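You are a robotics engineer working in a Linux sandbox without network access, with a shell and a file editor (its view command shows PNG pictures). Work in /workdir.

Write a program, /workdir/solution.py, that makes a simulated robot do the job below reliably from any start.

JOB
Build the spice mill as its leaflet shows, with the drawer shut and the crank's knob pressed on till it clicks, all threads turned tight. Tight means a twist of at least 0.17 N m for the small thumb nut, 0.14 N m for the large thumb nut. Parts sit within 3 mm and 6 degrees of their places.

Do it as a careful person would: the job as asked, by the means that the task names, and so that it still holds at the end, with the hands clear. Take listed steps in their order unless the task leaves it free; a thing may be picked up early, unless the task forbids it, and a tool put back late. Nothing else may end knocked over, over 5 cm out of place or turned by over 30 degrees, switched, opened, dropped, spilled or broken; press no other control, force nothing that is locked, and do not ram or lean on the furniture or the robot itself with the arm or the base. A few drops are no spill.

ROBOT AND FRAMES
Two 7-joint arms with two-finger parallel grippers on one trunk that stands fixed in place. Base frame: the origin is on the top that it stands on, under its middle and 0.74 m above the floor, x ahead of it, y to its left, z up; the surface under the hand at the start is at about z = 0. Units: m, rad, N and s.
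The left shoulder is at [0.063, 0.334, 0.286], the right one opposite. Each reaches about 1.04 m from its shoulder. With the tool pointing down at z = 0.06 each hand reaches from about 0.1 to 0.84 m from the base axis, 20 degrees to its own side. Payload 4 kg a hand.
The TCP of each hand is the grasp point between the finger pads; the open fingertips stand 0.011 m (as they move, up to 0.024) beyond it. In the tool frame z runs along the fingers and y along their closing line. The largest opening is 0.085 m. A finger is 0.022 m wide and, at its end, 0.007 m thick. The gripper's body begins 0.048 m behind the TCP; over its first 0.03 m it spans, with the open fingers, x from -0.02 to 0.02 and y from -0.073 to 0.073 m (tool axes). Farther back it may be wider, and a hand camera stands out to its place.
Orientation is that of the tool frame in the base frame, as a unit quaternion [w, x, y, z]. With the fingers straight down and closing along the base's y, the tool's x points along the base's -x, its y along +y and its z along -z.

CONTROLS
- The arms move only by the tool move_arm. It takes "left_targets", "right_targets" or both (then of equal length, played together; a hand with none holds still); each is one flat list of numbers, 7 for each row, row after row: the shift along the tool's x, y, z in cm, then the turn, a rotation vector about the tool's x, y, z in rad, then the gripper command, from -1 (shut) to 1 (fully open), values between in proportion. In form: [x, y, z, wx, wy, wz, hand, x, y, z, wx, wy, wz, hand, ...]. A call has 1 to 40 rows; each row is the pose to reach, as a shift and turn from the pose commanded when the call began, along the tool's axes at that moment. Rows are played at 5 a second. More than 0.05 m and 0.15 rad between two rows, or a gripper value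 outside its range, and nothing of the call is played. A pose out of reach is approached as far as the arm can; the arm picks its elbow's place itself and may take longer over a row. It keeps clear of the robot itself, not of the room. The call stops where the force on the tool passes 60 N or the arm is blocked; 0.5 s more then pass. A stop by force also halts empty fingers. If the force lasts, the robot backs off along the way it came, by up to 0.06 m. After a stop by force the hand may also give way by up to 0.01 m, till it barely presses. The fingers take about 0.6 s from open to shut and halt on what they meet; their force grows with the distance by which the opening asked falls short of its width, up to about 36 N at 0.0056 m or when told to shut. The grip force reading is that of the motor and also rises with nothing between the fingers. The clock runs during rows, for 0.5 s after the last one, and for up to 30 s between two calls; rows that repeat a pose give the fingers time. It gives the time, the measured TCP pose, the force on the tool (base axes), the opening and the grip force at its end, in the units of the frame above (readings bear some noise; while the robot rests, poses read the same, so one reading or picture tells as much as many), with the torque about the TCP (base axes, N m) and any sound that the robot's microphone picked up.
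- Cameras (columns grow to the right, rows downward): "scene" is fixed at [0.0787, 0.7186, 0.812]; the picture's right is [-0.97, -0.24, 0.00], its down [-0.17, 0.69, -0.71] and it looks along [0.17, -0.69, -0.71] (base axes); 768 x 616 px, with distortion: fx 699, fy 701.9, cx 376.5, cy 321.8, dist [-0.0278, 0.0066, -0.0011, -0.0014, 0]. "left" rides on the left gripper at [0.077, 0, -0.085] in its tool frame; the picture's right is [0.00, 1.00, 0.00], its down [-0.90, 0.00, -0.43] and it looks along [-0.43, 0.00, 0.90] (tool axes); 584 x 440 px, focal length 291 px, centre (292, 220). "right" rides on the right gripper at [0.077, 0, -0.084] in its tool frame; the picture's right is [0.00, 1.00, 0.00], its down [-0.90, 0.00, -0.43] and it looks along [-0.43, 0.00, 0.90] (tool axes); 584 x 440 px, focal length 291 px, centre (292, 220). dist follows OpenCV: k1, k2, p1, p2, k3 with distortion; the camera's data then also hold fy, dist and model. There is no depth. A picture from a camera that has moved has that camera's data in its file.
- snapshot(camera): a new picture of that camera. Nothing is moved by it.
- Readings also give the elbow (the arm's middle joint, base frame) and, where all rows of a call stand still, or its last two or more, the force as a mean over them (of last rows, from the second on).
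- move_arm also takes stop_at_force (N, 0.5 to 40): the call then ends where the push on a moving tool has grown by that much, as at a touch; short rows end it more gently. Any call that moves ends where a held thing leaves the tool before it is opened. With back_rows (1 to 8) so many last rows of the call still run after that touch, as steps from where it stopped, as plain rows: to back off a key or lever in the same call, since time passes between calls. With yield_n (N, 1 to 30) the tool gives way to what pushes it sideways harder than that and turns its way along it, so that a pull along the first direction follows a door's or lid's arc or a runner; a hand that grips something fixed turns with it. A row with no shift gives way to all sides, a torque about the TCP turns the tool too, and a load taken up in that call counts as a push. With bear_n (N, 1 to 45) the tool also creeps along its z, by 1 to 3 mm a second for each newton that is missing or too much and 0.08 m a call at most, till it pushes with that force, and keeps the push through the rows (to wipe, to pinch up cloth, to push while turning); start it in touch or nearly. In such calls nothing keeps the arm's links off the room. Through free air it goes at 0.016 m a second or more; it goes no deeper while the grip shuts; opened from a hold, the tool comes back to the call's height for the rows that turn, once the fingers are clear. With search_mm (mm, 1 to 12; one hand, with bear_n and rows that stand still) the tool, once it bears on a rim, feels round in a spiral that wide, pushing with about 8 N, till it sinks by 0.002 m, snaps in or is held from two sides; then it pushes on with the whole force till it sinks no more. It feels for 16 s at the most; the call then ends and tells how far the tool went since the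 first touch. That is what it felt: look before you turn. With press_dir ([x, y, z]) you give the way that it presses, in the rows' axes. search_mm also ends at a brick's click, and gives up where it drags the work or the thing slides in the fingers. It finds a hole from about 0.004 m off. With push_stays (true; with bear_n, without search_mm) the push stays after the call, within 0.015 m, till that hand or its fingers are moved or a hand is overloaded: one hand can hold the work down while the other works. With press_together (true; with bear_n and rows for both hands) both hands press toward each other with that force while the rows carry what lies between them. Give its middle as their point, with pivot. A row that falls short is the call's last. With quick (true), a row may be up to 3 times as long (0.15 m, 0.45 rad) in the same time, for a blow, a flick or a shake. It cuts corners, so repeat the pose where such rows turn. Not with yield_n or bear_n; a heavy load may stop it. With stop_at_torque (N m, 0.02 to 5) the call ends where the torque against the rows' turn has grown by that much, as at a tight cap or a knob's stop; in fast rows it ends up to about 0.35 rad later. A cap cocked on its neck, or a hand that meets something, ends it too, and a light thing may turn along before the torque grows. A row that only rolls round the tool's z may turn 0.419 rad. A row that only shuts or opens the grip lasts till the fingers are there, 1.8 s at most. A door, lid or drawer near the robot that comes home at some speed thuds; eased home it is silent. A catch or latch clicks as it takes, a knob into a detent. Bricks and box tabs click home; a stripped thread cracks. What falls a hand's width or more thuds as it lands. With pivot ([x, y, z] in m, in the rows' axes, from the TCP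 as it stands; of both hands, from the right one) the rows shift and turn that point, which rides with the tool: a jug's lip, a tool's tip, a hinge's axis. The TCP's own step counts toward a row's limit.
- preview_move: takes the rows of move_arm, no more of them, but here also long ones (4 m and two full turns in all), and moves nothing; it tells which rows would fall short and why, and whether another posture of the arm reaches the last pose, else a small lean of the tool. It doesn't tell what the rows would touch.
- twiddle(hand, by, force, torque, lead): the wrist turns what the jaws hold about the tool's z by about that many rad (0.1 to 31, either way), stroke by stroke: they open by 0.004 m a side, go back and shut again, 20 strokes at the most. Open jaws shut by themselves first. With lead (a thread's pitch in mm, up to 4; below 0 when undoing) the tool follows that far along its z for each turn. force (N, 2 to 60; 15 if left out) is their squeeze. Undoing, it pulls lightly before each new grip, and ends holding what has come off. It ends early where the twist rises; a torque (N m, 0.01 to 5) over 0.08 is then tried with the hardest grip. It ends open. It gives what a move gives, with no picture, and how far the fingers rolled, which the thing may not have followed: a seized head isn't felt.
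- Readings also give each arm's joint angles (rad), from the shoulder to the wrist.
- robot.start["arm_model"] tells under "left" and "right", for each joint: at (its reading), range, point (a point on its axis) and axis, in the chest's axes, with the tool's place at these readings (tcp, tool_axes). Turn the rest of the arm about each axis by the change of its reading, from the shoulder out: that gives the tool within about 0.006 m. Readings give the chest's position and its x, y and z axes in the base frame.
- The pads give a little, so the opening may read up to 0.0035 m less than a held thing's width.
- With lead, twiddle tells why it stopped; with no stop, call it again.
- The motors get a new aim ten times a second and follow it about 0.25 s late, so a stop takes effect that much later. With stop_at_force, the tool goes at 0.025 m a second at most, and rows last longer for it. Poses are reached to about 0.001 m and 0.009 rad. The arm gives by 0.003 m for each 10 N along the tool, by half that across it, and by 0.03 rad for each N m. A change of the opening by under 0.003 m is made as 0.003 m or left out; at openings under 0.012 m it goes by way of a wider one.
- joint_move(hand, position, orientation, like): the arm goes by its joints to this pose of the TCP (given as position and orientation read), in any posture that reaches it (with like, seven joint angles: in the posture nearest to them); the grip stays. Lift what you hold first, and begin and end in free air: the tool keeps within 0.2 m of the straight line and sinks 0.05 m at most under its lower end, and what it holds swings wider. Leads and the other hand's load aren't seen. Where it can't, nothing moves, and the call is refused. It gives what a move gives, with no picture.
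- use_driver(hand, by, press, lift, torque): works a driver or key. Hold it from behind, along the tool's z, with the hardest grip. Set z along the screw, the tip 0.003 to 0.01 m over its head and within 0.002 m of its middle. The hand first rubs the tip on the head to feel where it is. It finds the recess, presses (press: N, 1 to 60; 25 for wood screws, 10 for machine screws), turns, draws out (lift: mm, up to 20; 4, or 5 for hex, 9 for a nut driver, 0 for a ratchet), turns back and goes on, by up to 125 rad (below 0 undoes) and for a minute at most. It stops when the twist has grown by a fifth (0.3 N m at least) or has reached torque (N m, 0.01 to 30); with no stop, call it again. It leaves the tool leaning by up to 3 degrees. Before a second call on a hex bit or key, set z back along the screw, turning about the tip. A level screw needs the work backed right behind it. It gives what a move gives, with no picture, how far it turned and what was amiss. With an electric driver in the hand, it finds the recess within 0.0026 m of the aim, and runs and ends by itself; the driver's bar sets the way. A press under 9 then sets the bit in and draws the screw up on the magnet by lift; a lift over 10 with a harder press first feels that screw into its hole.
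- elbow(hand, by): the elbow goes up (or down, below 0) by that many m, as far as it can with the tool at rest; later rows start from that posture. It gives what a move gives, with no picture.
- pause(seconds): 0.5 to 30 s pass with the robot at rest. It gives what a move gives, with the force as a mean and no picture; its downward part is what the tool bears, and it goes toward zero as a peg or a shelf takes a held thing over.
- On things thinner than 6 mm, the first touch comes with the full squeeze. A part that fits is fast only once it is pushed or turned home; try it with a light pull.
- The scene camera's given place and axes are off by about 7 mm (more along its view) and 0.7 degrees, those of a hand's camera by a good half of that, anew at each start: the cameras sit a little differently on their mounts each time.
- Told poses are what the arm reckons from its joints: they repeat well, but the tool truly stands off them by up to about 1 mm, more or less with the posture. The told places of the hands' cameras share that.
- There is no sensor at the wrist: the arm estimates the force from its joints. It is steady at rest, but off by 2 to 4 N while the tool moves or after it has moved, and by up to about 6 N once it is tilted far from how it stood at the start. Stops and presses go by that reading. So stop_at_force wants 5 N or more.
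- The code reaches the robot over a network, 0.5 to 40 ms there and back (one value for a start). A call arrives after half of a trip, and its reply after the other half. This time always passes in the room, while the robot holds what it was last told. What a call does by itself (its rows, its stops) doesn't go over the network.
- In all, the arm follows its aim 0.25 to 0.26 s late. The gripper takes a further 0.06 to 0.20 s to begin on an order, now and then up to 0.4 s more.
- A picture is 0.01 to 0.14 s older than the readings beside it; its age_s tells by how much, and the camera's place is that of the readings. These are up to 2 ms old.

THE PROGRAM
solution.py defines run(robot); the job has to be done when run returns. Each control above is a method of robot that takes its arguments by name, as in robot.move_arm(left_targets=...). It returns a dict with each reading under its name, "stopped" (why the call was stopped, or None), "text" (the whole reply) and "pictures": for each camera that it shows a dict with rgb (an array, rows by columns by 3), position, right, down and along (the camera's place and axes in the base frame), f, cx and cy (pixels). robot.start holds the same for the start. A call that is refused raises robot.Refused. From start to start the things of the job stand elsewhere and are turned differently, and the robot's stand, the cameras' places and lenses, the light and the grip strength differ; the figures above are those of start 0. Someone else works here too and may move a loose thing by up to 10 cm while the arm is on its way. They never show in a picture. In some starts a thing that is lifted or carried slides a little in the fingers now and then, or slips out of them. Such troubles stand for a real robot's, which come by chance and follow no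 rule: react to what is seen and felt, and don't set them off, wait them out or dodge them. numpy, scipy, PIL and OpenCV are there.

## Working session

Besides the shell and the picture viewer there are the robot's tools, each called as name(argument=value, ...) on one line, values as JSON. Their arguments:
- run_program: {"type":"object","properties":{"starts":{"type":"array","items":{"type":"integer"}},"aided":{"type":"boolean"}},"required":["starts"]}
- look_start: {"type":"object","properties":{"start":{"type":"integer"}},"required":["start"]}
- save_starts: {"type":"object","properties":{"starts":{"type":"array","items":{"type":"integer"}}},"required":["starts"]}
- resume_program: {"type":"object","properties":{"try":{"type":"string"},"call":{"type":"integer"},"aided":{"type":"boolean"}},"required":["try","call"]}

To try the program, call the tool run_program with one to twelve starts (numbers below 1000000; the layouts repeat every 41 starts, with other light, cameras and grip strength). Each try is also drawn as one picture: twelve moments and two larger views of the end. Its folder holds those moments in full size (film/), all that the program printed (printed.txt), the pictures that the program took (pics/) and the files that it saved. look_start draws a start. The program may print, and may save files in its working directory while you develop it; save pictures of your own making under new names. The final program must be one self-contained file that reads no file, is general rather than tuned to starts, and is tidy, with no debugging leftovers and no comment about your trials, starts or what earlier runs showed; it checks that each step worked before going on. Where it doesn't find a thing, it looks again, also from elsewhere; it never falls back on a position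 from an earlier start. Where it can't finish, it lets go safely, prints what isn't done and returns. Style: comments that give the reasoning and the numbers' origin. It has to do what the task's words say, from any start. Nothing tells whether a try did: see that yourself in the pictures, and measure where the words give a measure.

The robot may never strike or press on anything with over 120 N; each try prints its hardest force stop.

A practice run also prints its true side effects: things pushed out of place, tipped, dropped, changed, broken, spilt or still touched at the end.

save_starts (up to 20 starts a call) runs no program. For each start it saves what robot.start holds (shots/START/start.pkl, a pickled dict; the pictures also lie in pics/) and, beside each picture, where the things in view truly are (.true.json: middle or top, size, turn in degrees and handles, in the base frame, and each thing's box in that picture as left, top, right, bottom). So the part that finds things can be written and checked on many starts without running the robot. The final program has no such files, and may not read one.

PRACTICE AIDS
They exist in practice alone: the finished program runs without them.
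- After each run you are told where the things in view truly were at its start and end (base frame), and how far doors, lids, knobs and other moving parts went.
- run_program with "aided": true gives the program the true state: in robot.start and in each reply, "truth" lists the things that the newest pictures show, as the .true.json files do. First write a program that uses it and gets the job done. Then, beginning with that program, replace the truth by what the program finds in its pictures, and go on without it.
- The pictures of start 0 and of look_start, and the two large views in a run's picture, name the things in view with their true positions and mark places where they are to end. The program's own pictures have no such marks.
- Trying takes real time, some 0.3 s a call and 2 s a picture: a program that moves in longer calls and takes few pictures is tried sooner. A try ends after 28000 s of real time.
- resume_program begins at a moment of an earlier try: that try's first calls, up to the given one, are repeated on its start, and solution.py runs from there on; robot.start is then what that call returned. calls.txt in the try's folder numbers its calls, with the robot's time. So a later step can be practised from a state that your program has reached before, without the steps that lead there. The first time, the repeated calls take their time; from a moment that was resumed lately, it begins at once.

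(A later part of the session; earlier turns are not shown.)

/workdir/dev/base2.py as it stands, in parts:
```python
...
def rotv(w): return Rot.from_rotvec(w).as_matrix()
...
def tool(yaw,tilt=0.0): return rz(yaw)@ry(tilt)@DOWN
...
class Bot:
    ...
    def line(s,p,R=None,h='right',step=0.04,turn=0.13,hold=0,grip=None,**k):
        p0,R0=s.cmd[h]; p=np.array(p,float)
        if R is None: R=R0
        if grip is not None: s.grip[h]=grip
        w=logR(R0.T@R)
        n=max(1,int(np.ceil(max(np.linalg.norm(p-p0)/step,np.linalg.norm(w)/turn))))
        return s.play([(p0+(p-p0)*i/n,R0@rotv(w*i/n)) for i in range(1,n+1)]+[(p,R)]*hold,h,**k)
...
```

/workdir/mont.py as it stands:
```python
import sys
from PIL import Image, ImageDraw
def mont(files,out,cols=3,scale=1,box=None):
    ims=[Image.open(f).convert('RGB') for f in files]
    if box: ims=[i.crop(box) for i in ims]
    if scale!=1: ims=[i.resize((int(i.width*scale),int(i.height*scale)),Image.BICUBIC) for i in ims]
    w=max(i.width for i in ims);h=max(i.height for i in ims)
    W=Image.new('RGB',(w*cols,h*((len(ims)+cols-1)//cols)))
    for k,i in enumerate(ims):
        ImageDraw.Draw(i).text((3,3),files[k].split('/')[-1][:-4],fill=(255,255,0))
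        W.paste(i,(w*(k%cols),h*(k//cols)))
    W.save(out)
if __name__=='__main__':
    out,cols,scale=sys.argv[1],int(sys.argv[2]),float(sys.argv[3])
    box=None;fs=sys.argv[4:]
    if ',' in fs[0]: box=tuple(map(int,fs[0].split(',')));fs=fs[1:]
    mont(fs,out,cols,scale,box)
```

```bash
cd /workdir; ls runs; cat runs/*_start7/printed.txt | cut -c1-260;  cat runs/*_start17/printed.txt | cut -c1-260
```

```text
003_start0
004_start0
005_start0
005_start16
005_start17
005_start22
005_start5
005_start7
mill 0.3879999999999997 -0.30800000000000083
psi 0.69 -> 0.75 left [0.12 0.66 0.45] err [0.  0.2 0.2] [ 0.002 -0.001 -0.004] None F [1.7, 0.3, -0.9] [-0.01, 0.41, 0.31] gap 0.0852 0.1 t 6.3 q [-0.8   0.05  0.65  1.36 -0.03  1.74  2.45] {}
psi -6.05 -> -6.42 right [ 0.368 -0.288  0.39 ] err [-0.3  0.3  0.1] [-0.     0.002 -0.002] None F [0.4, -1.7, -1.1] [0.33, -0.17, 0.09] gap 0.0852 0.0 t 8.2 q [-1.66 -0.15 -1.56  1.57 -0.15  1.57 -3.04] {}
psi -6.42 -> -0.58 right [ 0.4719 -0.0893  0.31  ] err [0.5 0.1 0. ] [-0.002  0.001  0.   ] None F [0.3, -0.8, 0.2] [0.07, -0.12, 0.09] gap 0.0852 0.0 t 16.9 q [-2.34 -0.45 -2.61  1.31 -0.22  1.44  2.15] {}
right [ 0.477 -0.058  0.3  ] err [ 0.1 -0.3 -0.4] [-0.002  0.002  0.002] None F [-0.7, -1.4, 0.2] [0.13, -0.19, -0.06] gap 0.0852 0.0 t 18.4 q [-2.33 -0.5  -2.66  1.26 -0.22  1.44  2.79] {}
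psi -0.58 -> -0.05 right [ 0.49  -0.308  0.3  ] err [ 7.7 44.8  0.6] [0. 0. 0.] None F [-0.7, 0.1, 0.1] [0.05, -0.08, -0.01] gap 0.0852 0.0 t 20.2 q [-2.99 -0.33 -3.06  1.48 -0.03  1.34  3.07] {'right hand out of reach, approached as far as the arm can': 'row 
psi -0.15 -> -5.83 right [ 0.481  -0.4997  0.3001] err [-1.9  0.4  0.7] [-0.005 -0.004 -0.008] None F [0.7, 0.4, -0.5] [-0.11, 0.0, 0.0] gap 0.0852 0.1 t 28.9 q [-2.8  -0.88 -1.42  1.42 -0.9   1.78 -1.24] {}
right [ 0.47  -0.528  0.3  ] err [-1.4  0.   1.2] [-0.008 -0.    -0.006] None F [0.0, 1.1, 0.2] [-0.24, 0.02, 0.08] gap 0.0852 0.0 t 30.4 q [-2.88 -0.89 -1.42  1.41 -0.9   1.78 -1.87] {}
psi -5.83 -> -2.27 right [ 0.25  -0.558  0.3  ] err [-1.8  1.5  1.1] [-0.004 -0.002  0.002] None F [1.9, -0.5, -1.1] [0.13, 0.26, -0.05] gap 0.0852 0.1 t 35.7 q [-2.7  -0.06 -1.7   1.87 -0.06  1.26  1.01] {}
psi -2.27 -> -3.26 right [ 0.2587 -0.307   0.3   ] err [-1.1  1.3 -0.3] [-0.008 -0.002 -0.004] None F [0.9, -1.8, -0.8] [0.21, 0.01, 0.06] gap 0.0852 0.1 t 38.1 q [-2.43  0.27 -2.64  2.08  0.14  1.3  -0.27] {}
psi -3.26 -> -4.16 right [ 0.24  -0.038  0.3  ] err [ 0.8  1.5 -2.5] [-0.008 -0.002 -0.004] None F [0.4, -1.4, 0.5] [0.06, 0.0, -0.07] gap 0.0852 0.1 t 40.7 q [-1.73 -0.14 -2.62  1.76 -0.06  1.27 -0.88] {}
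psi -4.16 -> -3.21 right [ 0.368 -0.308  0.26 ] err [-0.5  0.3 -0.6] [-0.006  0.    -0.004] None F [0.3, -0.9, 0.3] [0.07, 0.2, -0.02] gap 0.0852 0.2 t 43.2 q [-2.32 -0.11 -2.25  1.94 -0.09  1.13  0.11] {}
psi -3.21 -> -1.55 right [ 0.388 -0.338  0.25 ] err [0.  0.8 0. ] [-0.007 -0.001 -0.003] None F [-1.1, -0.1, -0.4] [-0.11, -0.07, 0.05] gap 0.0852 0.1 t 46.2 q [-2.56 -0.17 -2.38  1.92 -0.12  1.11  1.8 ] {}
psi -1.55 -> -4.87 right [ 0.388 -0.278  0.25 ] err [0.1 0.6 0. ] [-0.01  -0.001 -0.011] None F [0.5, -1.5, -1.7] [0.14, -0.03, -0.02] gap 0.0852 0.0 t 51.4 q [-2.   -0.34 -1.82  1.9  -0.35  1.18 -1.27] {}
psi -4.87 -> -6.35 right [ 0.388 -0.308  0.25 ] err [ 0.2 -0.1 -0.7] [-0.008 -0.002 -0.008] None F [1.0, -1.2, -2.2] [0.09, 0.06, 0.05] gap 0.0852 0.1 t 54.5 q [-2.03 -0.67 -1.4   1.91 -0.66  1.4  -2.35] {}
psi -6.35 -> -6.37 right [ 0.308 -0.308  0.25 ] err [-0.6  0.5 -0.5] [-0.001 -0.003 -0.006] None F [2.0, -0.5, 0.7] [0.15, 0.3, 0.01] gap 0.0852 0.2 t 55.8 q [-1.46 -0.67 -0.76  2.32 -0.71  1.18 -2.16] {}
psi -6.37 -> -6.34 right [ 0.438 -0.308  0.25 ] err [ 0.2 -0.3 -0.7] [-0.011  0.001 -0.004] None F [-1.0, -3.2, -1.0] [0.27, -0.27, -0.16] gap 0.0852 0.0 t 57.6 q [-2.47 -0.87 -1.77  1.41 -0.59  1.84 -2.46] {}
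right [ 0.438 -0.308  0.25 ] err [ 0.2  0.  -0.4] [-0.007 -0.001 -0.005] None F [-1.1, -2.6, -1.0] [0.21, -0.27, -0.05] gap 0.0 29.3 t 59.8 q [-2.47 -0.87 -1.76  1.41 -0.59  1.84 -2.46] {}
mill 0.3839999999999997 -0.552000000000001
psi 0.75 -> 0.75 left [0.12 0.66 0.45] err [-0.8 -0.7 -0.6] [ 0.002 -0.005  0.003] None F [2.6, 1.8, 0.3] [-0.24, 0.44, 0.04] gap 0.0853 0.0 t 6.7 q [-0.89  0.05  0.55  1.36 -0.03  1.74  2.44] {}
psi -4.72 -> -5.70 right [ 0.364 -0.532  0.39 ] err [ 0. -1.  0.] [ 0.  0. -0.] None F [1.2, -1.1, -0.3] [0.25, 0.08, -0.03] gap 0.0853 0.1 t 10.0 q [-0.54  0.12  0.07  1.46 -0.01  1.56 -2.54] {}
psi -5.70 -> -6.35 right [ 0.477 -0.302  0.3  ] err [-0.2 -0.5  1.1] [-0.002  0.     0.   ] None F [0.8, -1.4, -1.1] [0.32, 0.09, -0.09] gap 0.0853 0.1 t 12.5 q [ 0.44  0.29  0.51  1.57 -0.14  1.32 -3.06] {}
psi -6.35 -> -5.81 right [ 0.49  -0.552  0.3  ] err [0.4 1.1 0.5] [0. 0. 0.] None F [1.0, -0.7, -1.8] [0.07, 0.29, -0.06] gap 0.0853 0.0 t 15.2 q [-0.11  0.46  0.6   1.35 -0.26  1.41 -2.44] {}
psi -5.81 -> -5.46 right [ 0.47  -0.772  0.3  ] err [-0.1  0.6  0. ] [ 0.002  0.    -0.   ] None F [0.1, -0.1, 1.6] [0.03, 0.14, 0.08] gap 0.0853 0.1 t 17.1 q [-0.62  0.78  0.58  0.77 -0.4   1.67 -2.13] {}
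psi -5.46 -> -1.95 right [ 0.25  -0.802  0.3  ] err [ 0.4 -0.1 -0.1] [-0.006 -0.002  0.004] None F [1.2, -2.0, 0.4] [0.39, 0.14, -0.13] gap 0.0853 0.0 t 23.1 q [-1.22  0.49 -0.04  1.24  0.02  1.41  1.18] {}
psi -1.95 -> -2.28 right [ 0.25  -0.552  0.3  ] err [ 0.  -0.2 -0.2] [-0.004 -0.002 -0.   ] None F [1.3, -1.9, -1.1] [0.36, 0.03, -0.21] gap 0.0853 0.1 t 25.2 q [-1.03 -0.01 -0.16  1.9  -0.    1.25  0.87] {}
psi -2.28 -> -3.40 right [ 0.2532 -0.2785  0.3   ] err [-0.4  0.5 -0.6] [-0.006 -0.004 -0.   ] None F [0.6, -1.2, 0.9] [0.2, 0.11, -0.12] gap 0.0853 0.2 t 27.6 q [-0.72 -0.34 -0.66  2.08 -0.21  1.34  0.14] {}
psi -3.40 -> -2.51 right [ 0.364 -0.552  0.26 ] err [0.3 1.  0.7] [-0.002 -0.002  0.   ] None F [1.6, -1.6, 1.3] [0.15, 0.2, -0.19] gap 0.0853 0.0 t 30.9 q [-1.03  0.25 -0.49  1.76  0.13  1.16  0.5 ] {}
psi -2.51 -> -0.91 right [ 0.384 -0.582  0.25 ] err [ 0.3 -0.2  0.7] [-0.    -0.003 -0.003] None F [1.7, -0.5, 1.9] [0.13, 0.24, 0.07] gap 0.0853 0.0 t 34.6 q [-1.23  0.41 -0.8   1.67  0.31  1.19  1.93] {}
psi -0.91 -> -4.18 right [ 0.384 -0.522  0.25 ] err [-0.8  0.1  0.6] [ 0.001 -0.004 -0.003] None F [1.1, 0.7, 0.4] [-0.06, 0.09, -0.23] gap 0.0853 0.1 t 39.8 q [-0.68  0.23 -0.17  1.8   0.04  1.12 -1.08] {}
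psi -4.18 -> -5.68 right [ 0.384 -0.552  0.25 ] err [ 0.2  0.2 -0.1] [ 0.    -0.004  0.002] None F [0.8, 0.3, -0.5] [-0.15, 0.13, -0.01] gap 0.0853 0.0 t 42.7 q [-0.53  0.26  0.09  1.75 -0.03  1.13 -2.51] {}
psi -5.68 -> -5.54 right [ 0.304 -0.552  0.25 ] err [-0.3  0.4  0.7] [-0.004 -0.003  0.001] None F [1.5, -0.3, 1.8] [0.02, 0.31, -0.11] gap 0.0853 0.0 t 43.9 q [-0.78 -0.01  0.19  2.12 -0.32  0.88 -1.98] {}
psi -5.54 -> -5.75 right [ 0.434 -0.552  0.25 ] err [-1.4 -0.4  0.9] [ 0.002 -0.001 -0.002] None F [0.8, -0.5, -2.0] [0.08, 0.13, -0.03] gap 0.0853 0.0 t 46.5 q [-0.39  0.61  0.08  1.27  0.13  1.63 -2.7 ] {}
right [ 0.434 -0.552  0.25 ] err [0.1 0.3 0.9] [ 0.002 -0.001 -0.002] None F [-0.5, -1.0, -1.1] [0.12, -0.04, -0.09] gap 0.0 25.3 t 49.4 q [-0.38  0.61  0.08  1.26  0.13  1.63 -2.7 ] {}
```

```bash
cd /workdir
cd runs/005_start16; python3 ../../mont.py ../../v/a.png 3 1 s{1,2,3,4,5,6}.png m{0,1,3,4,5}.png shut.png
```

```text
(no output)
```

View /workdir/v/a.png

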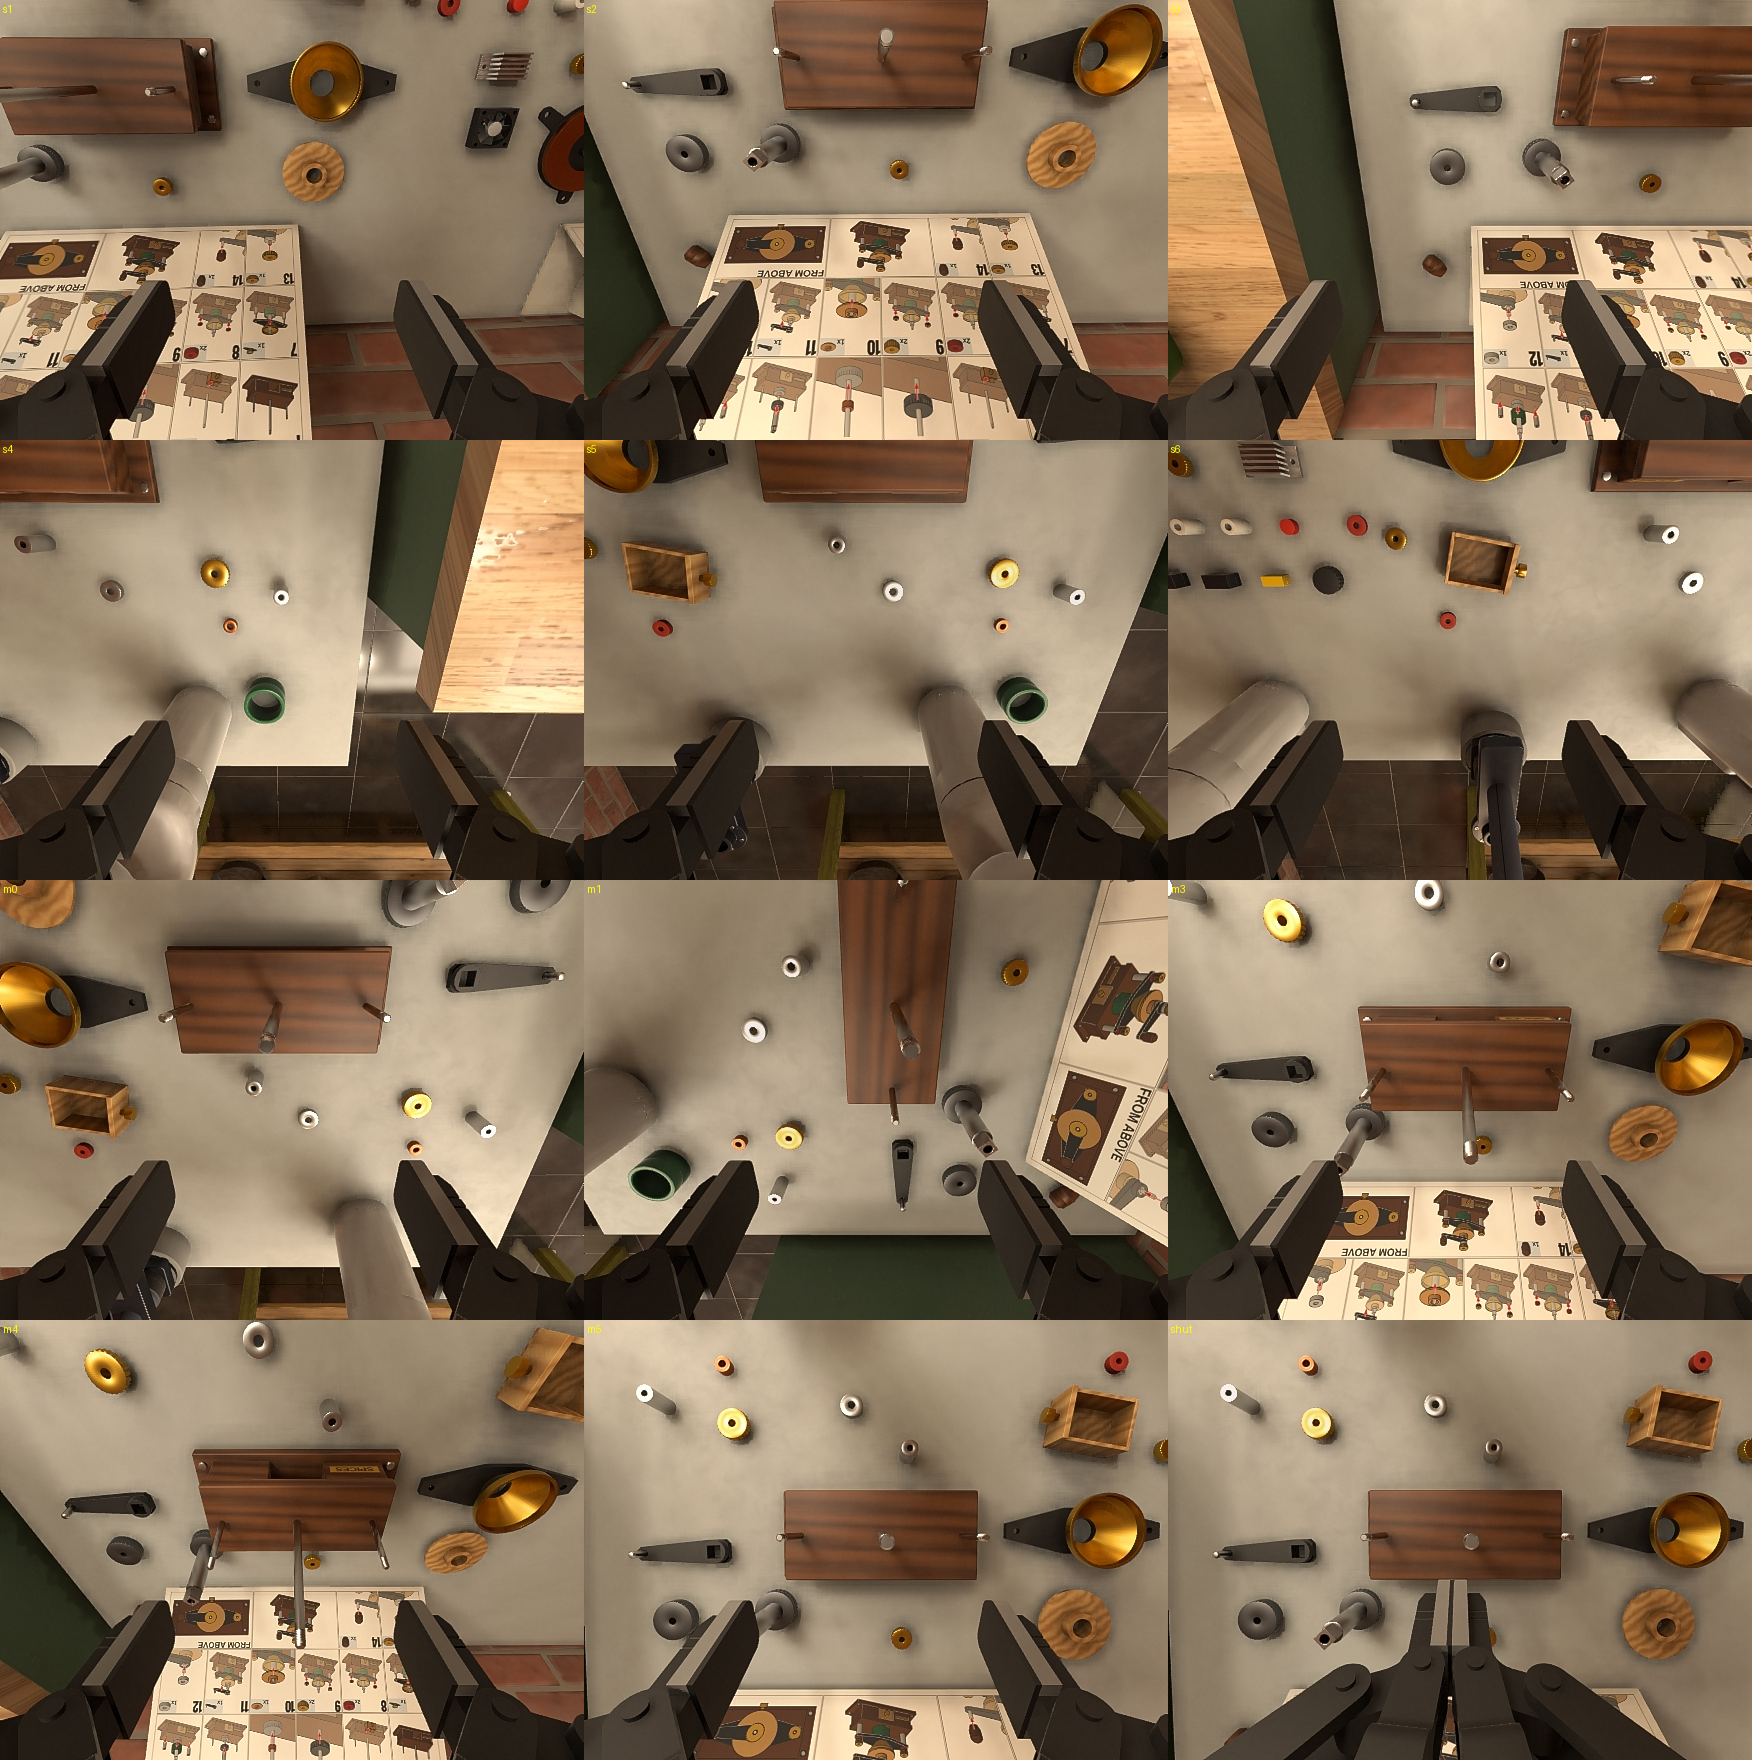

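```bash
cd /workdir; cat > cal.py <<'E'
import sys,glob,pickle,numpy as np,cv2,time
exec(open('dev/base2.py').read())
from scipy.optimize import least_squares
def load(d,pat='[sm][0-9]'):
    return {f.split('/')[-1][:-4]:pickle.load(open(f,'rb')) for f in sorted(glob.glob(f'{d}/{pat}.pkl'))}
def camR(p):
    U,_,V=np.linalg.svd(np.array([p['right'],p['down'],p['along']]).T); return U@V
def fmask():
    m=np.full((440,584),255,np.uint8)
    for s in (1,-1):
        cv2.fillPoly(m,[np.array([(292+s*(x-292),y) for x,y in [(210,255),(140,255),(95,310),(0,345),(0,440),(165,440),(210,330)]])],0)
    m[420:]=0
    return m
def matches(P):
    sift=cv2.SIFT_create(1500,contrastThreshold=0.02);F=[]
    for p in P:
        g=cv2.cvtColor(p['rgb'],cv2.COLOR_RGB2GRAY)
        k,d=sift.detectAndCompute(g,fmask()); uv=np.array([x.pt for x in k])
        d=np.sqrt(d/d.sum(1,keepdims=True))
        F.append((np.c_[(uv+0.25-[p['cx'],p['cy']])/p['f'],np.ones(len(uv))],d))
    M=[]
    for i in range(len(P)):
        for j in range(i):
            S=F[i][1]@F[j][1].T
            a=S.argmax(1);ok=S.argmax(0)[a]==np.arange(len(a))
            s=np.sort(S,1);ok&=(1-s[:,-1])<0.6*(1-s[:,-2])
            for x in np.nonzero(ok)[0]: M.append((i,j,*F[i][0][x],*F[j][0][a[x]]))
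    return np.array(M)
def solve(P,M,per=True,freef=False):
    C=np.array([camR(p) for p in P]);O=np.array([p['position'] for p in P]);I=M[:,0].astype(int);J=M[:,1].astype(int)
    n=len(P)
    def res(x,sel):
        pv=x[9:].reshape(n,6) if per else np.zeros((n,6))
        Rm=rotv(x[3:6]);CC=Rot.from_rotvec(pv[:,3:]).as_matrix()@C@Rm;OO=O+C@x[:3]+pv[:,:3]
        def und(v):
            v=v.copy();v[:,:2]*=(1+x[6]+x[7]*(v[:,:2]**2).sum(1))[:,None];return v
        a=np.einsum('nij,nj->ni',CC[I[sel]],und(M[sel,2:5]));b=np.einsum('nij,nj->ni',CC[J[sel]],und(M[sel,5:8]))
        t=OO[I[sel]]-OO[J[sel]]
        na=np.cross(t,a);nb=np.cross(t,b)
        e=(na*b).sum(1)/np.sqrt((na**2).sum(1)+(nb**2).sum(1))*291
        pr=np.r_[x[:3]/0.004,x[3:6]/0.007,x[6:9]/(0.02 if freef else 1e-6)]
        if per: pr=np.r_[pr,(pv/[.0005,.0005,.0005,.001,.001,.001]).ravel()]
        return e,pr
    x=np.zeros(9+(6*n if per else 0));sel=np.ones(len(M),bool)
    for gate in (15,4,1.5,1.0):
        sel=np.abs(res(x,np.ones(len(M),bool))[0])<gate
        def f(x):
            e,pr=res(x,sel);s=gate/3
            return np.r_[np.sign(e)*np.sqrt(np.log1p((e/s)**2))*s/0.5,pr]
        r=least_squares(f,x,x_scale=1e-3,max_nfev=15);x=r.x
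    cov=np.linalg.inv(r.jac.T@r.jac)
    return x,sel.sum(),np.std(res(x,sel)[0]),np.sqrt(np.diag(cov))
if __name__=='__main__':
  np.set_printoptions(suppress=True,linewidth=200)
  for d in sorted(glob.glob('runs/005*')):
    P=list(load(d).values());t=time.time();M=matches(P)
    for per,ff in ((False,False),(True,False),(True,True)):
        x,n,sd,cv=solve(P,M,per,ff)
        print(d[-7:],len(M),n,'%.2f'%sd,np.round(x[:8]*1000,1),np.round(cv[:8]*1000,1),np.round(x[9:].reshape(-1,6).std(0)*1000,2) if per else '','%.1f'%(time.time()-t))
E
python3 cal.py
```

```text
_start0 2837 1828 0.39 [-2.3  1.3 13.   0.5  3.  -2.4 -0.  -0. ] [0.1 0.2 0.3 0.3 0.2 0.2 0.  0. ]  0.7
_start0 2837 1857 0.40 [-2.   1.8 10.6 -0.3  2.6 -2.8 -0.  -0. ] [0.2 0.5 1.1 0.7 0.7 1.1 0.  0. ] [0.18 0.17 0.2  0.27 0.34 0.47] 4.1
_start0 2837 1857 0.36 [-2.   1.3  9.3 -1.2  2.4 -2.9 -4.1 -1.6] [0.2 0.5 1.3 0.7 0.6 1.1 1.8 1.2] [0.19 0.19 0.25 0.35 0.37 0.49] 7.4
start16 2305 1452 0.37 [ 1.6 -0.9  9.1  0.4 -1.2  1.9  0.  -0. ] [0.2 0.2 0.3 0.4 0.4 0.3 0.  0. ]  0.8
start16 2305 1466 0.33 [ 1.1  0.   8.   1.3 -0.5  2.7 -0.  -0. ] [0.2 0.6 1.1 0.8 0.7 1.2 0.  0. ] [0.13 0.16 0.16 0.24 0.24 0.32] 3.6
start16 2305 1468 0.33 [ 1.2 -0.1  5.8  0.7 -0.7  2.6 -5.8 -1.6] [0.2 0.6 1.4 0.9 0.7 1.2 2.4 1.3] [0.15 0.16 0.24 0.23 0.29 0.31] 6.6
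start17 4091 2564 0.37 [-0.9 -2.7  8.4 -2.4 -3.2  1.2  0.  -0. ] [0.1 0.1 0.2 0.3 0.3 0.2 0.  0. ]  1.1
start17 4091 2597 0.36 [-0.8 -3.   7.8 -3.4 -3.8  3.2 -0.  -0. ] [0.2 0.5 1.1 0.5 0.6 1.  0.  0. ] [0.31 0.24 0.29 0.51 0.76 0.31] 5.5
start17 4091 2599 0.35 [-0.9 -3.   6.4 -3.1 -3.5  2.6 -4.1 -1.9] [0.2 0.5 1.2 0.7 0.6 1.1 1.6 1.1] [0.31 0.22 0.28 0.58 0.76 0.29] 10.1
start22 2873 1739 0.35 [ 3.9 -1.7  5.2 -0.9  6.9 -4.2  0.  -0. ] [0.1 0.2 0.3 0.4 0.2 0.2 0.  0. ]  0.9
start22 2873 1739 0.45 [ 3.8 -1.8  4.9 -1.5  7.4 -4.3  0.  -0. ] [0.3 0.6 1.2 0.9 0.8 1.2 0.  0. ] [0.09 0.11 0.14 0.24 0.16 0.21] 4.5
start22 2873 1744 0.41 [ 3.6 -2.   2.9 -2.1  8.  -4.6 -4.5 -3.8] [0.3 0.6 1.3 0.8 0.8 1.2 1.7 1.3] [0.12 0.12 0.15 0.24 0.23 0.2 ] 8.0
_start5 2163 1370 0.39 [ 1.4  2.8  4.2 -2.8 -2.7  3.3 -0.  -0. ] [0.1 0.2 0.3 0.4 0.4 0.2 0.  0. ]  0.8
_start5 2163 1381 0.44 [ 1.2  2.7  4.1 -3.1 -2.3  2.9 -0.  -0. ] [0.2 0.6 1.2 0.8 0.6 1.1 0.  0. ] [0.12 0.13 0.13 0.17 0.29 0.26] 3.5
_start5 2163 1373 0.45 [ 1.   2.3  2.1 -4.  -1.9  3.1 -5.8 -2. ] [0.2 0.6 1.4 1.  0.7 1.1 2.3 1.5] [0.16 0.2  0.25 0.23 0.28 0.29] 6.1
_start7 5047 3328 0.38 [-1.  -0.8  2.3 -3.6  3.6  3.9 -0.   0. ] [0.1 0.1 0.2 0.3 0.2 0.2 0.  0. ]  1.1
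_start7 5047 3367 0.35 [-1.1  0.2  0.5 -2.9  4.4  2.8 -0.  -0. ] [0.2 0.5 1.1 0.6 0.6 1.  0.  0. ] [0.15 0.12 0.22 0.45 0.46 0.36] 6.5
_start7 5047 3365 0.34 [-1.1  0.4 -0.9 -2.5  4.3  2.9 -3.2 -2.5] [0.2 0.5 1.1 0.6 0.6 1.  1.2 1. ] [0.14 0.12 0.26 0.45 0.49 0.35] 11.5
```

```bash
cd /workdir; cat > zoom.py <<'E'
import cv2,numpy as np
def zoom(rgb,box,s=4,gamma=0.7,pts=None,grid=True):
    x0,y0,x1,y1=[int(v) for v in box]
    M=np.array([[s,0,-x0*s+(s-1)/2],[0,s,-y0*s+(s-1)/2]],float)
    a=cv2.warpAffine(np.ascontiguousarray(rgb[:,:,::-1]),M,((x1-x0)*s,(y1-y0)*s),flags=cv2.INTER_CUBIC)
    a=(255*(a/255.)**gamma).astype('uint8')
    if pts is not None:
        for u,v in pts:
            if abs(u)<2000 and abs(v)<2000: cv2.circle(a,(int(round((u-x0)*s+(s-1)/2)),int(round((v-y0)*s+(s-1)/2))),1,(0,255,0),-1)
    if grid:
        for u in range((x0//20+1)*20,x1,20): cv2.putText(a,str(u),(int((u-x0)*s)-10,10),0,0.35,(0,255,255));cv2.line(a,(int((u-x0)*s+s//2),12),(int((u-x0)*s+s//2),18),(0,255,255))
        for v in range((y0//20+1)*20,y1,20): cv2.putText(a,str(v),(0,int((v-y0)*s)+4),0,0.35,(0,255,255));cv2.line(a,(24,int((v-y0)*s+s//2)),(30,int((v-y0)*s+s//2)),(0,255,255))
    return a
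def tile(ims,cols,out):
    h=max(i.shape[0] for i in ims);w=max(i.shape[1] for i in ims)
    W=np.zeros((h*((len(ims)+cols-1)//cols),w*cols,3),'uint8')
    for k,i in enumerate(ims): W[h*(k//cols):h*(k//cols)+i.shape[0],w*(k%cols):w*(k%cols)+i.shape[1]]=i
    cv2.imwrite(out,W)
E
python3 -c "
from zoom import *;import pickle
L=lambda f:pickle.load(open('runs/'+f+'.pkl','rb'))['rgb']
tile([zoom(L('005_start16/m4'),(180,115,420,340),3),zoom(L('005_start16/m5'),(185,150,425,290),3),zoom(L('004_start0/lo_uburr'),(65,225,385,440),3),zoom(L('004_start0/lo_lnut'),(265,250,584,440),3)],2,'v/a.png')"
```

```text
(no output)
```

View /workdir/v/a.png

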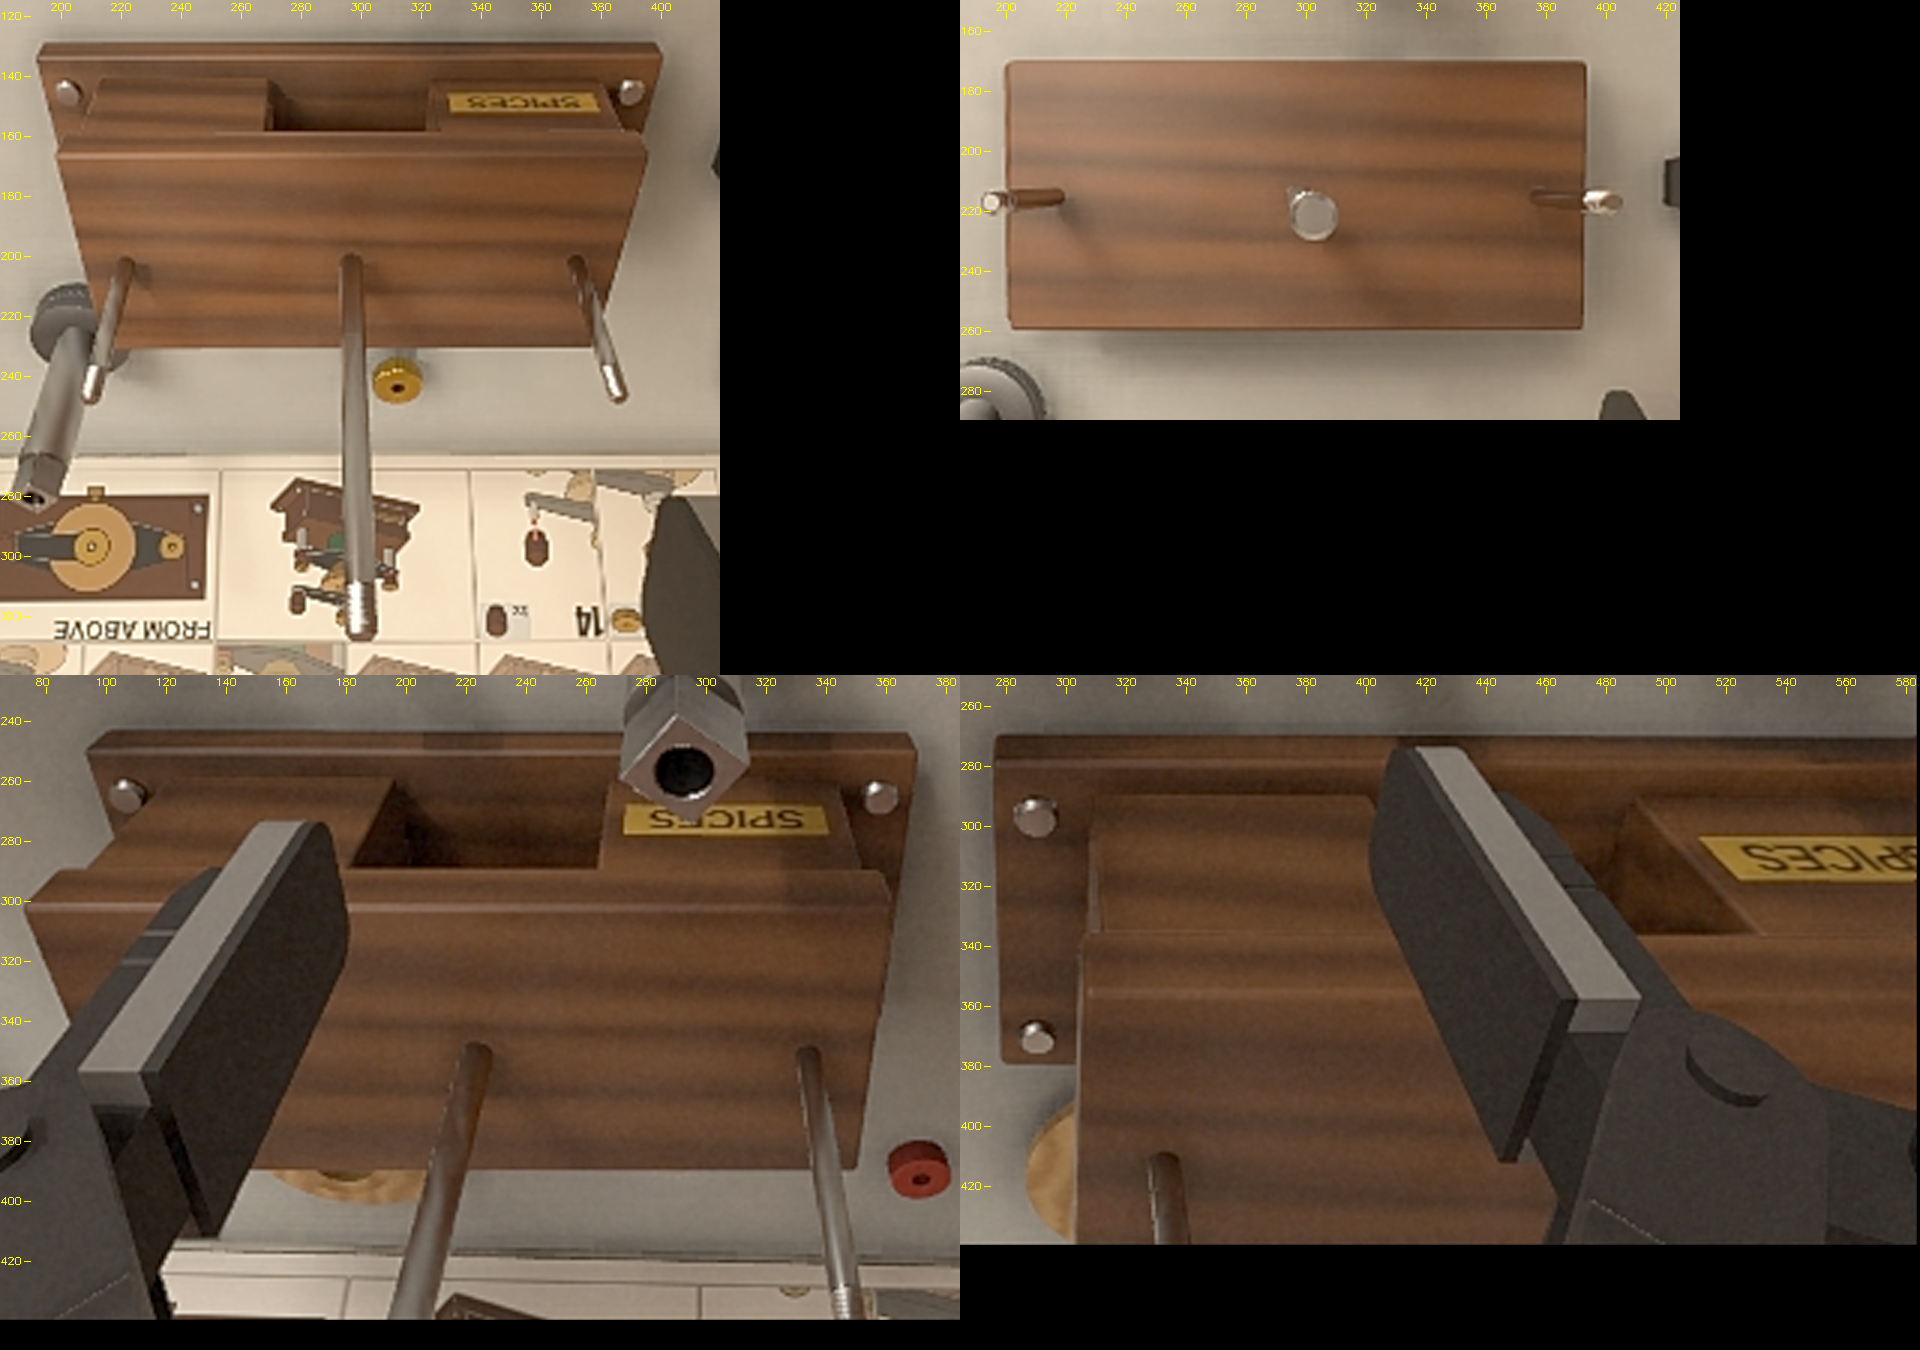

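```bash
cd /workdir; mkdir -p src; cat > src/10_geometry.py <<'E'
import itertools

import cv2
import numpy as np
from scipy.spatial.transform import Rotation

PI = np.pi
UP = np.array([0.0, 0.0, 1.0])


# ---------------------------------------------------------------- geometry

def vec(*values):
    return np.array(values, float)


def norm(v):
    return np.linalg.norm(v, axis=-1)


def wrap(angle, period=2 * PI):
    """The angle, brought into half a period either side of zero."""
    return (angle + period / 2) % period - period / 2


def rot(rotation_vector):
    return cv2.Rodrigues(np.array(rotation_vector, float))[0]


def rot_vector(matrix):
    return Rotation.from_matrix(matrix).as_rotvec()


def rot_y(angle):
    return rot([0, angle, 0])


def rot_z(angle):
    return rot([0, 0, angle])


class Pose:
    """A rigid placement. `a * b` chains two, `a(points)` maps points into the outer frame."""

    def __init__(self, p=(0, 0, 0), R=None):
        self.p = np.array(p, float)
        self.R = np.eye(3) if R is None else R

    def __mul__(self, other):
        return Pose(self(other.p), self.R @ other.R)

    def __call__(self, points):
        return np.asarray(points, float) @ self.R.T + self.p

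    def inverse(self):
        return Pose(-self.R.T @ self.p, self.R.T)

    def shifted(self, by):
        return Pose(self.p + by, self.R)

    def raised(self, by):
        return self.shifted(by * UP)

    def turned(self, rotation_vector, about=None):
        """Turned about an axis of the outer frame through `about` (default: its own origin)."""
        about = self.p if about is None else about
        turn = rot(rotation_vector)
        return Pose(about + turn @ (self.p - about), turn @ self.R)

    def toward(self, other, share):
        turn = rot(share * rot_vector(self.R.T @ other.R))
        return Pose(self.p + share * (other.p - self.p), self.R @ turn)

    def angle_to(self, other):
        return norm(rot_vector(self.R.T @ other.R))

    @property
    def yaw(self):
        """Heading of the frame, read from its y axis: that stays level for a leaning tool."""
        return np.arctan2(-self.R[0, 1], self.R[1, 1])


def tool_pose(p, yaw, lean=0.0):
    """Fingers down, the camera looking toward `yaw`.

    `lean` tips the tool about its closing line; above zero the camera goes to the upper side.
    """
    return Pose(p, rot_z(yaw) @ rot_y(lean) @ np.diag([-1.0, 1.0, -1.0]))


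def circle(radius, z, n=48, x=0.0, y=0.0):
    a = np.arange(n) * 2 * PI / n
    return np.c_[x + radius * np.cos(a), y + radius * np.sin(a), np.full(n, z)]


def lathe(*profile, x=0.0, y=0.0):
    """Corner points of a convex turned body, from (radius, height) pairs."""
    return np.vstack([circle(radius, z, x=x, y=y) for radius, z in profile])


def box(xs, ys, zs):
    return np.array(list(itertools.product(xs, ys, zs)), float)


def bevelled_box(xs, ys, zs, bevel=0.001):
    inset = [(a + bevel, b - bevel) for a, b in (xs, ys, zs)]
    return np.vstack([box(xs, inset[1], inset[2]), box(inset[0], ys, inset[2]),
                      box(inset[0], inset[1], zs)])


def rectangle(xs, ys, z):
    return np.array([(xs[0], ys[0], z), (xs[1], ys[0], z), (xs[1], ys[1], z), (xs[0], ys[1], z)])

E
cat > dev/fit0.py <<'E'
import pickle,glob
CAMERA_PITCH=0.4445
TOLD_MOUNT=Pose((0.078,0.0018,-0.0846),np.array([[0,1,0],[-np.cos(CAMERA_PITCH),0,-np.sin(CAMERA_PITCH)],[-np.sin(CAMERA_PITCH),0,np.cos(CAMERA_PITCH)]]).T)
class View:
    def __init__(s,pic,fix=None):
        s.rgb=pic['rgb'];s.f=pic['f'];s.c=vec(pic['cx']-0.5,pic['cy']-0.5)
        U,_,V=np.linalg.svd(np.array([pic['right'],pic['down'],pic['along']]).T)
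        s.told=Pose(pic['position'],U@V); s.tool=s.told*TOLD_MOUNT.inverse()
        s.img=cv2.GaussianBlur(s.rgb.astype('f4'),(0,0),0.6); s.gap=pic.get('gap',0.085)
        s.set(np.zeros(6) if fix is None else fix)
    def set(s,x): s.cam=s.told*Pose(x[:3],rot(x[3:6]))
    def project(s,P):
        q=(P-s.cam.p)@s.cam.R
        return q[...,:2]/np.maximum(q[...,2:],1e-3)*s.f+s.c
    def ray(s,uv):
        uv=np.asarray(uv,float)
        return np.concatenate([(uv-s.c)/s.f,np.ones(uv.shape[:-1]+(1,))],-1)@s.cam.R.T
    def lift(s,uv,z):
        d=s.ray(uv);return s.cam.p+d*((z-s.cam.p[2])/d[...,2:])
    def sample(s,uv,img=None):
        return cv2.remap(s.img if img is None else img,uv.astype('f4'),None,cv2.INTER_CUBIC,borderMode=cv2.BORDER_REPLICATE)
def fmask():
    m=np.ones((440,584),np.uint8)
    for s in (1,-1):
        cv2.fillPoly(m,[np.array([(292+s*(x-292),y) for x,y in [(210,255),(140,255),(95,310),(0,345),(0,440),(165,440),(210,330)]])],0)
    m[420:]=0;m[:4]=0;m[:,:4]=0;m[:,-4:]=0
    return m
FM=fmask()
def inside(hull,uv,margin):
    e=np.roll(hull,-1,0)-hull; n=np.c_[e[:,1],-e[:,0]]/np.maximum(norm(e),1e-9)[:,None]
    return ((uv@n.T-(hull*n).sum(1))<margin).all(1)
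def outline(view,solids,pose,spacing=3,curves=(),sil=True):
    """returns list of (solid idx, i, j, t) samples"""
    hs=[]
    for S in solids:
        uv=view.project(pose(S)); h=cv2.convexHull(uv.astype('f4'),returnPoints=False)[:,0]; hs.append((h,uv[h]))
    for S in curves: hs.append((np.arange(len(S)),view.project(pose(S))))
    out=[];off=0;allS=list(solids)+list(curves)
    for k,(h,uv) in enumerate(hs):
        e=np.roll(uv,-1,0)-uv;L=norm(e);cum=np.r_[0,np.cumsum(L)]
        sp=np.arange(spacing/2,cum[-1],spacing);i=np.searchsorted(cum,sp,'right')-1;t=(sp-cum[i])/L[i]
        q=uv[i]+e[i]*t[:,None]
        ok=(q>0).all(1)&(q<[583,439]).all(1)
        ok[ok]=FM[q[ok,1].astype(int),q[ok,0].astype(int)]>0
        z=pose(allS[k][h[i]]*(1-t[:,None])+allS[k][np.roll(h,-1)[i]]*t[:,None])[:,2]
        for m in range(len(solids)):
            if m!=k: ok&=~(inside(hs[m][1],q,1.5)&(sil|(z<pose(solids[m])[:,2].max()-0.001)))
        n=np.c_[e[i,1],-e[i,0]]/L[i,None]
        out.append(np.c_[h[i]+off,np.roll(h,-1)[i]+off,t,q,n][ok]);off+=len(allS[k])
    return np.vstack(out)
def edges(view,q,n,reach):
    s=np.arange(-reach-1,reach+1.01,0.5)
    prof=view.sample(q[:,None]+n[:,None]*s[None,:,None])
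    g=norm(prof[:,2:]-prof[:,:-2]);s=s[1:-1]
    w=g*np.exp(-0.5*(s/reach)**2);w[:,1:-1]*=(g[:,1:-1]>=g[:,2:])&(g[:,1:-1]>=g[:,:-2]);w[:,[0,-1]]=0
    k=np.clip(w.argmax(1),1,len(s)-2);r=np.arange(len(q))
    a,b,c=g[r,k-1],g[r,k],g[r,k+1]
    d=s[k]+0.25*(a-c)/np.minimum(a-2*b+c,-1e-6)
    return np.clip(d,-reach,reach),w[r,k]
def load(d,pat='[sm][0-9]'):
    return {f.split('/')[-1][:-4]:pickle.load(open(f,'rb')) for f in sorted(glob.glob(f'{d}/{pat}.pkl'))}
def gn(items,x,sig,reaches,x0=None):
    """items: list of (view, f(x)->(solids,curves,pose,sil)) ; f also sets camera"""
    x=x.copy();x0=x.copy() if x0 is None else x0
    for reach in reaches:
        H=np.diag(1/sig**2);g=(x0-x)/sig**2;R=[]
        for view,f,idx in items:
            solids,curves,pose,sil=f(x);o=outline(view,solids,pose,3,curves,sil)
            if len(o)<5: continue
            q,n=o[:,3:5],o[:,5:7];d,w=edges(view,q,n,reach)
            def pr(x):
                solids,curves,pose,_=f(x);V=np.vstack(list(solids)+list(curves))
                return (view.project(pose(V[o[:,0].astype(int)]*(1-o[:,2:3])+V[o[:,1].astype(int)]*o[:,2:3]))*n).sum(1)
            b=pr(x);J=np.zeros((len(o),len(idx)))
            for c,k in enumerate(idx):
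                y=x.copy();y[k]+=1e-5;J[:,c]=(pr(y)-b)/1e-5
            pr(x)
            W=np.minimum(w/15,1)**2/(1+(d/(reach*0.3))**2)**2/0.7**2
            H[np.ix_(idx,idx)]+=J.T@(J*W[:,None]);g[idx]+=J.T@(W*d);R.append(d[w>10])
        x+=np.linalg.solve(H,g)
    return x,np.sqrt(np.diag(np.linalg.inv(H))),np.median(np.abs(np.concatenate(R)))
np.set_printoptions(suppress=True,linewidth=220)
E
cat > millfit.py <<'E'
exec(open('src/10_geometry.py').read());exec(open('dev/fit0.py').read())
from zoom import *
S={0:(0.335,-0.068,[-2,1.5,8,0,2.6,-2.8]),5:(0.345,-0.112,[1.2,2.7,3,-3,-2.3,3]),7:(0.39,-0.308,[-1,0,0,-3,4,3]),16:(0.39,-0.216,[1.2,0,7,1,-.6,2.6]),17:(0.39,-0.552,[-.9,-3,7,-3,-3.6,3]),22:(0.34,-0.068,[3.7,-1.8,4,-1.5,7.4,-4.3])}
def mill(d):
    a,b,zt,th,A,B,h,bev,a2,b2=d
    return [bevelled_box((-a,a),(-b,b),(zt-th,zt),bev),bevelled_box((-A,A),(-B,B),(0,h),bev),box((-a2,a2),(-b2,b2),(h,zt-th))]
D=np.array([0.044,0.095,0.066,0.012,0.05,0.11,0.01,0.001,0.04,0.09])
x=list(D);sig=[0.003]*7+[0.0005,1e-6,1e-6];items=[];VV={}
for s,(mx,my,fix) in S.items():
    P=load(f'runs/005_start{s}');V=[View(p,np.array(fix)/1000) for p in P.values()];VV[s]=V
    best=(-1,)
    sol=mill(D)
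    for dx in np.arange(-.018,.019,.004):
      for dy in np.arange(-.018,.019,.004):
        for yaw in np.arange(-.15,.151,.03):
            pose=Pose((mx+dx,my+dy,0),rot_z(yaw));o=outline(V[5],sol,pose,8);d,w=edges(V[5],o[:,3:5],o[:,5:7],2)
            if w.mean()>best[0]: best=(w.mean(),mx+dx,my+dy,yaw)
    k=len(x);x+=list(np.array(fix)/1000)+list(best[1:]);sig+=[.005]*3+[.01]*3+[.01,.01,.1]
    for v in V:
        j=len(x);x+=[0]*6;sig+=[.0003]*3+[.0005]*3
        def f(x,v=v,k=k,j=j):
            v.set(x[k:k+6]+x[j:j+6]);return mill(x[:10]),[],Pose((x[k+6],x[k+7],0),rot_z(x[k+8])),True
        items.append((v,f,list(range(10))+list(range(k,k+9))+list(range(j,j+6))))
    S[s]=k
x,sd,r=gn(items,np.array(x,float),np.array(sig),[6,6,4,4,3,2,2,1.5,1.5])
print(r,np.round(x[:10]*1000,2),np.round(sd[:10]*1000,2))
for s,k in S.items(): print(s,np.round(x[k:k+9]*1000,1),np.round(sd[k:k+9]*1000,2),np.round(x[k+9:k+9+78].reshape(-1,6).std(0)*1000,2))
pickle.dump({s:x[k:k+9] for s,k in S.items()},open('cal.pkl','wb'))
ims=[]
for v,f,_ in items[39:45]:
    so,_,pose,_=f(x);o=outline(v,so,pose);c=o[:,3:5].mean(0)
    ims.append(zoom(v.rgb,(c[0]-135,c[1]-90,c[0]+135,c[1]+90),2,pts=o[:,3:5],grid=False))
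tile(ims,3,'v/a.png')
E
time python3 millfit.py
```

```text
0.09780129790306091 [ 43.81  93.78  66.29  12.01  49.67 111.69  12.52   1.33  40.    90.  ] [0.04 0.07 0.22 3.   0.04 0.08 0.4  0.1  0.   0.  ]
0 [ -2.2   1.6  10.3  -1.7   2.6  -2.3 343.9 -57.    1.5] [0.45 0.46 0.31 1.39 1.2  0.78 0.11 0.11 0.84] [0.16 0.23 0.1  0.24 0.16 0.14]
5 [   3.     3.6    3.6   -1.8   -8.3    3.1  344.8 -122.2   -3.1] [0.81 0.69 0.47 2.12 2.31 1.33 0.12 0.28 1.13] [0.05 0.18 0.1  0.19 0.05 0.08]
7 [  -1.5   -0.1    0.9   -3.3    5.8    2.7  395.3 -307.2    0.1] [0.47 0.48 0.35 1.47 1.2  0.8  0.11 0.12 0.82] [0.16 0.17 0.1  0.18 0.15 0.12]
16 [   1.5   -1.3    8.9   -1.1   -1.7    2.6  394.2 -206.5   -1.9] [0.4  0.45 0.31 1.34 1.04 0.78 0.11 0.12 0.83] [0.13 0.1  0.08 0.09 0.14 0.09]
17 [  -0.9   -2.9    8.8   -2.1   -3.1    1.1  395.  -557.     1.3] [0.41 0.49 0.32 1.47 1.07 0.77 0.11 0.12 0.81] [0.1  0.09 0.1  0.09 0.09 0.09]
22 [  3.7  -1.    5.2   0.9   7.7  -4.3 344.8 -56.9   0.2] [0.44 0.48 0.33 1.48 1.15 0.78 0.11 0.11 0.83] [0.1  0.12 0.1  0.14 0.13 0.09]
real	0m6.343s
user	0m6.300s
sys	0m0.268s
```

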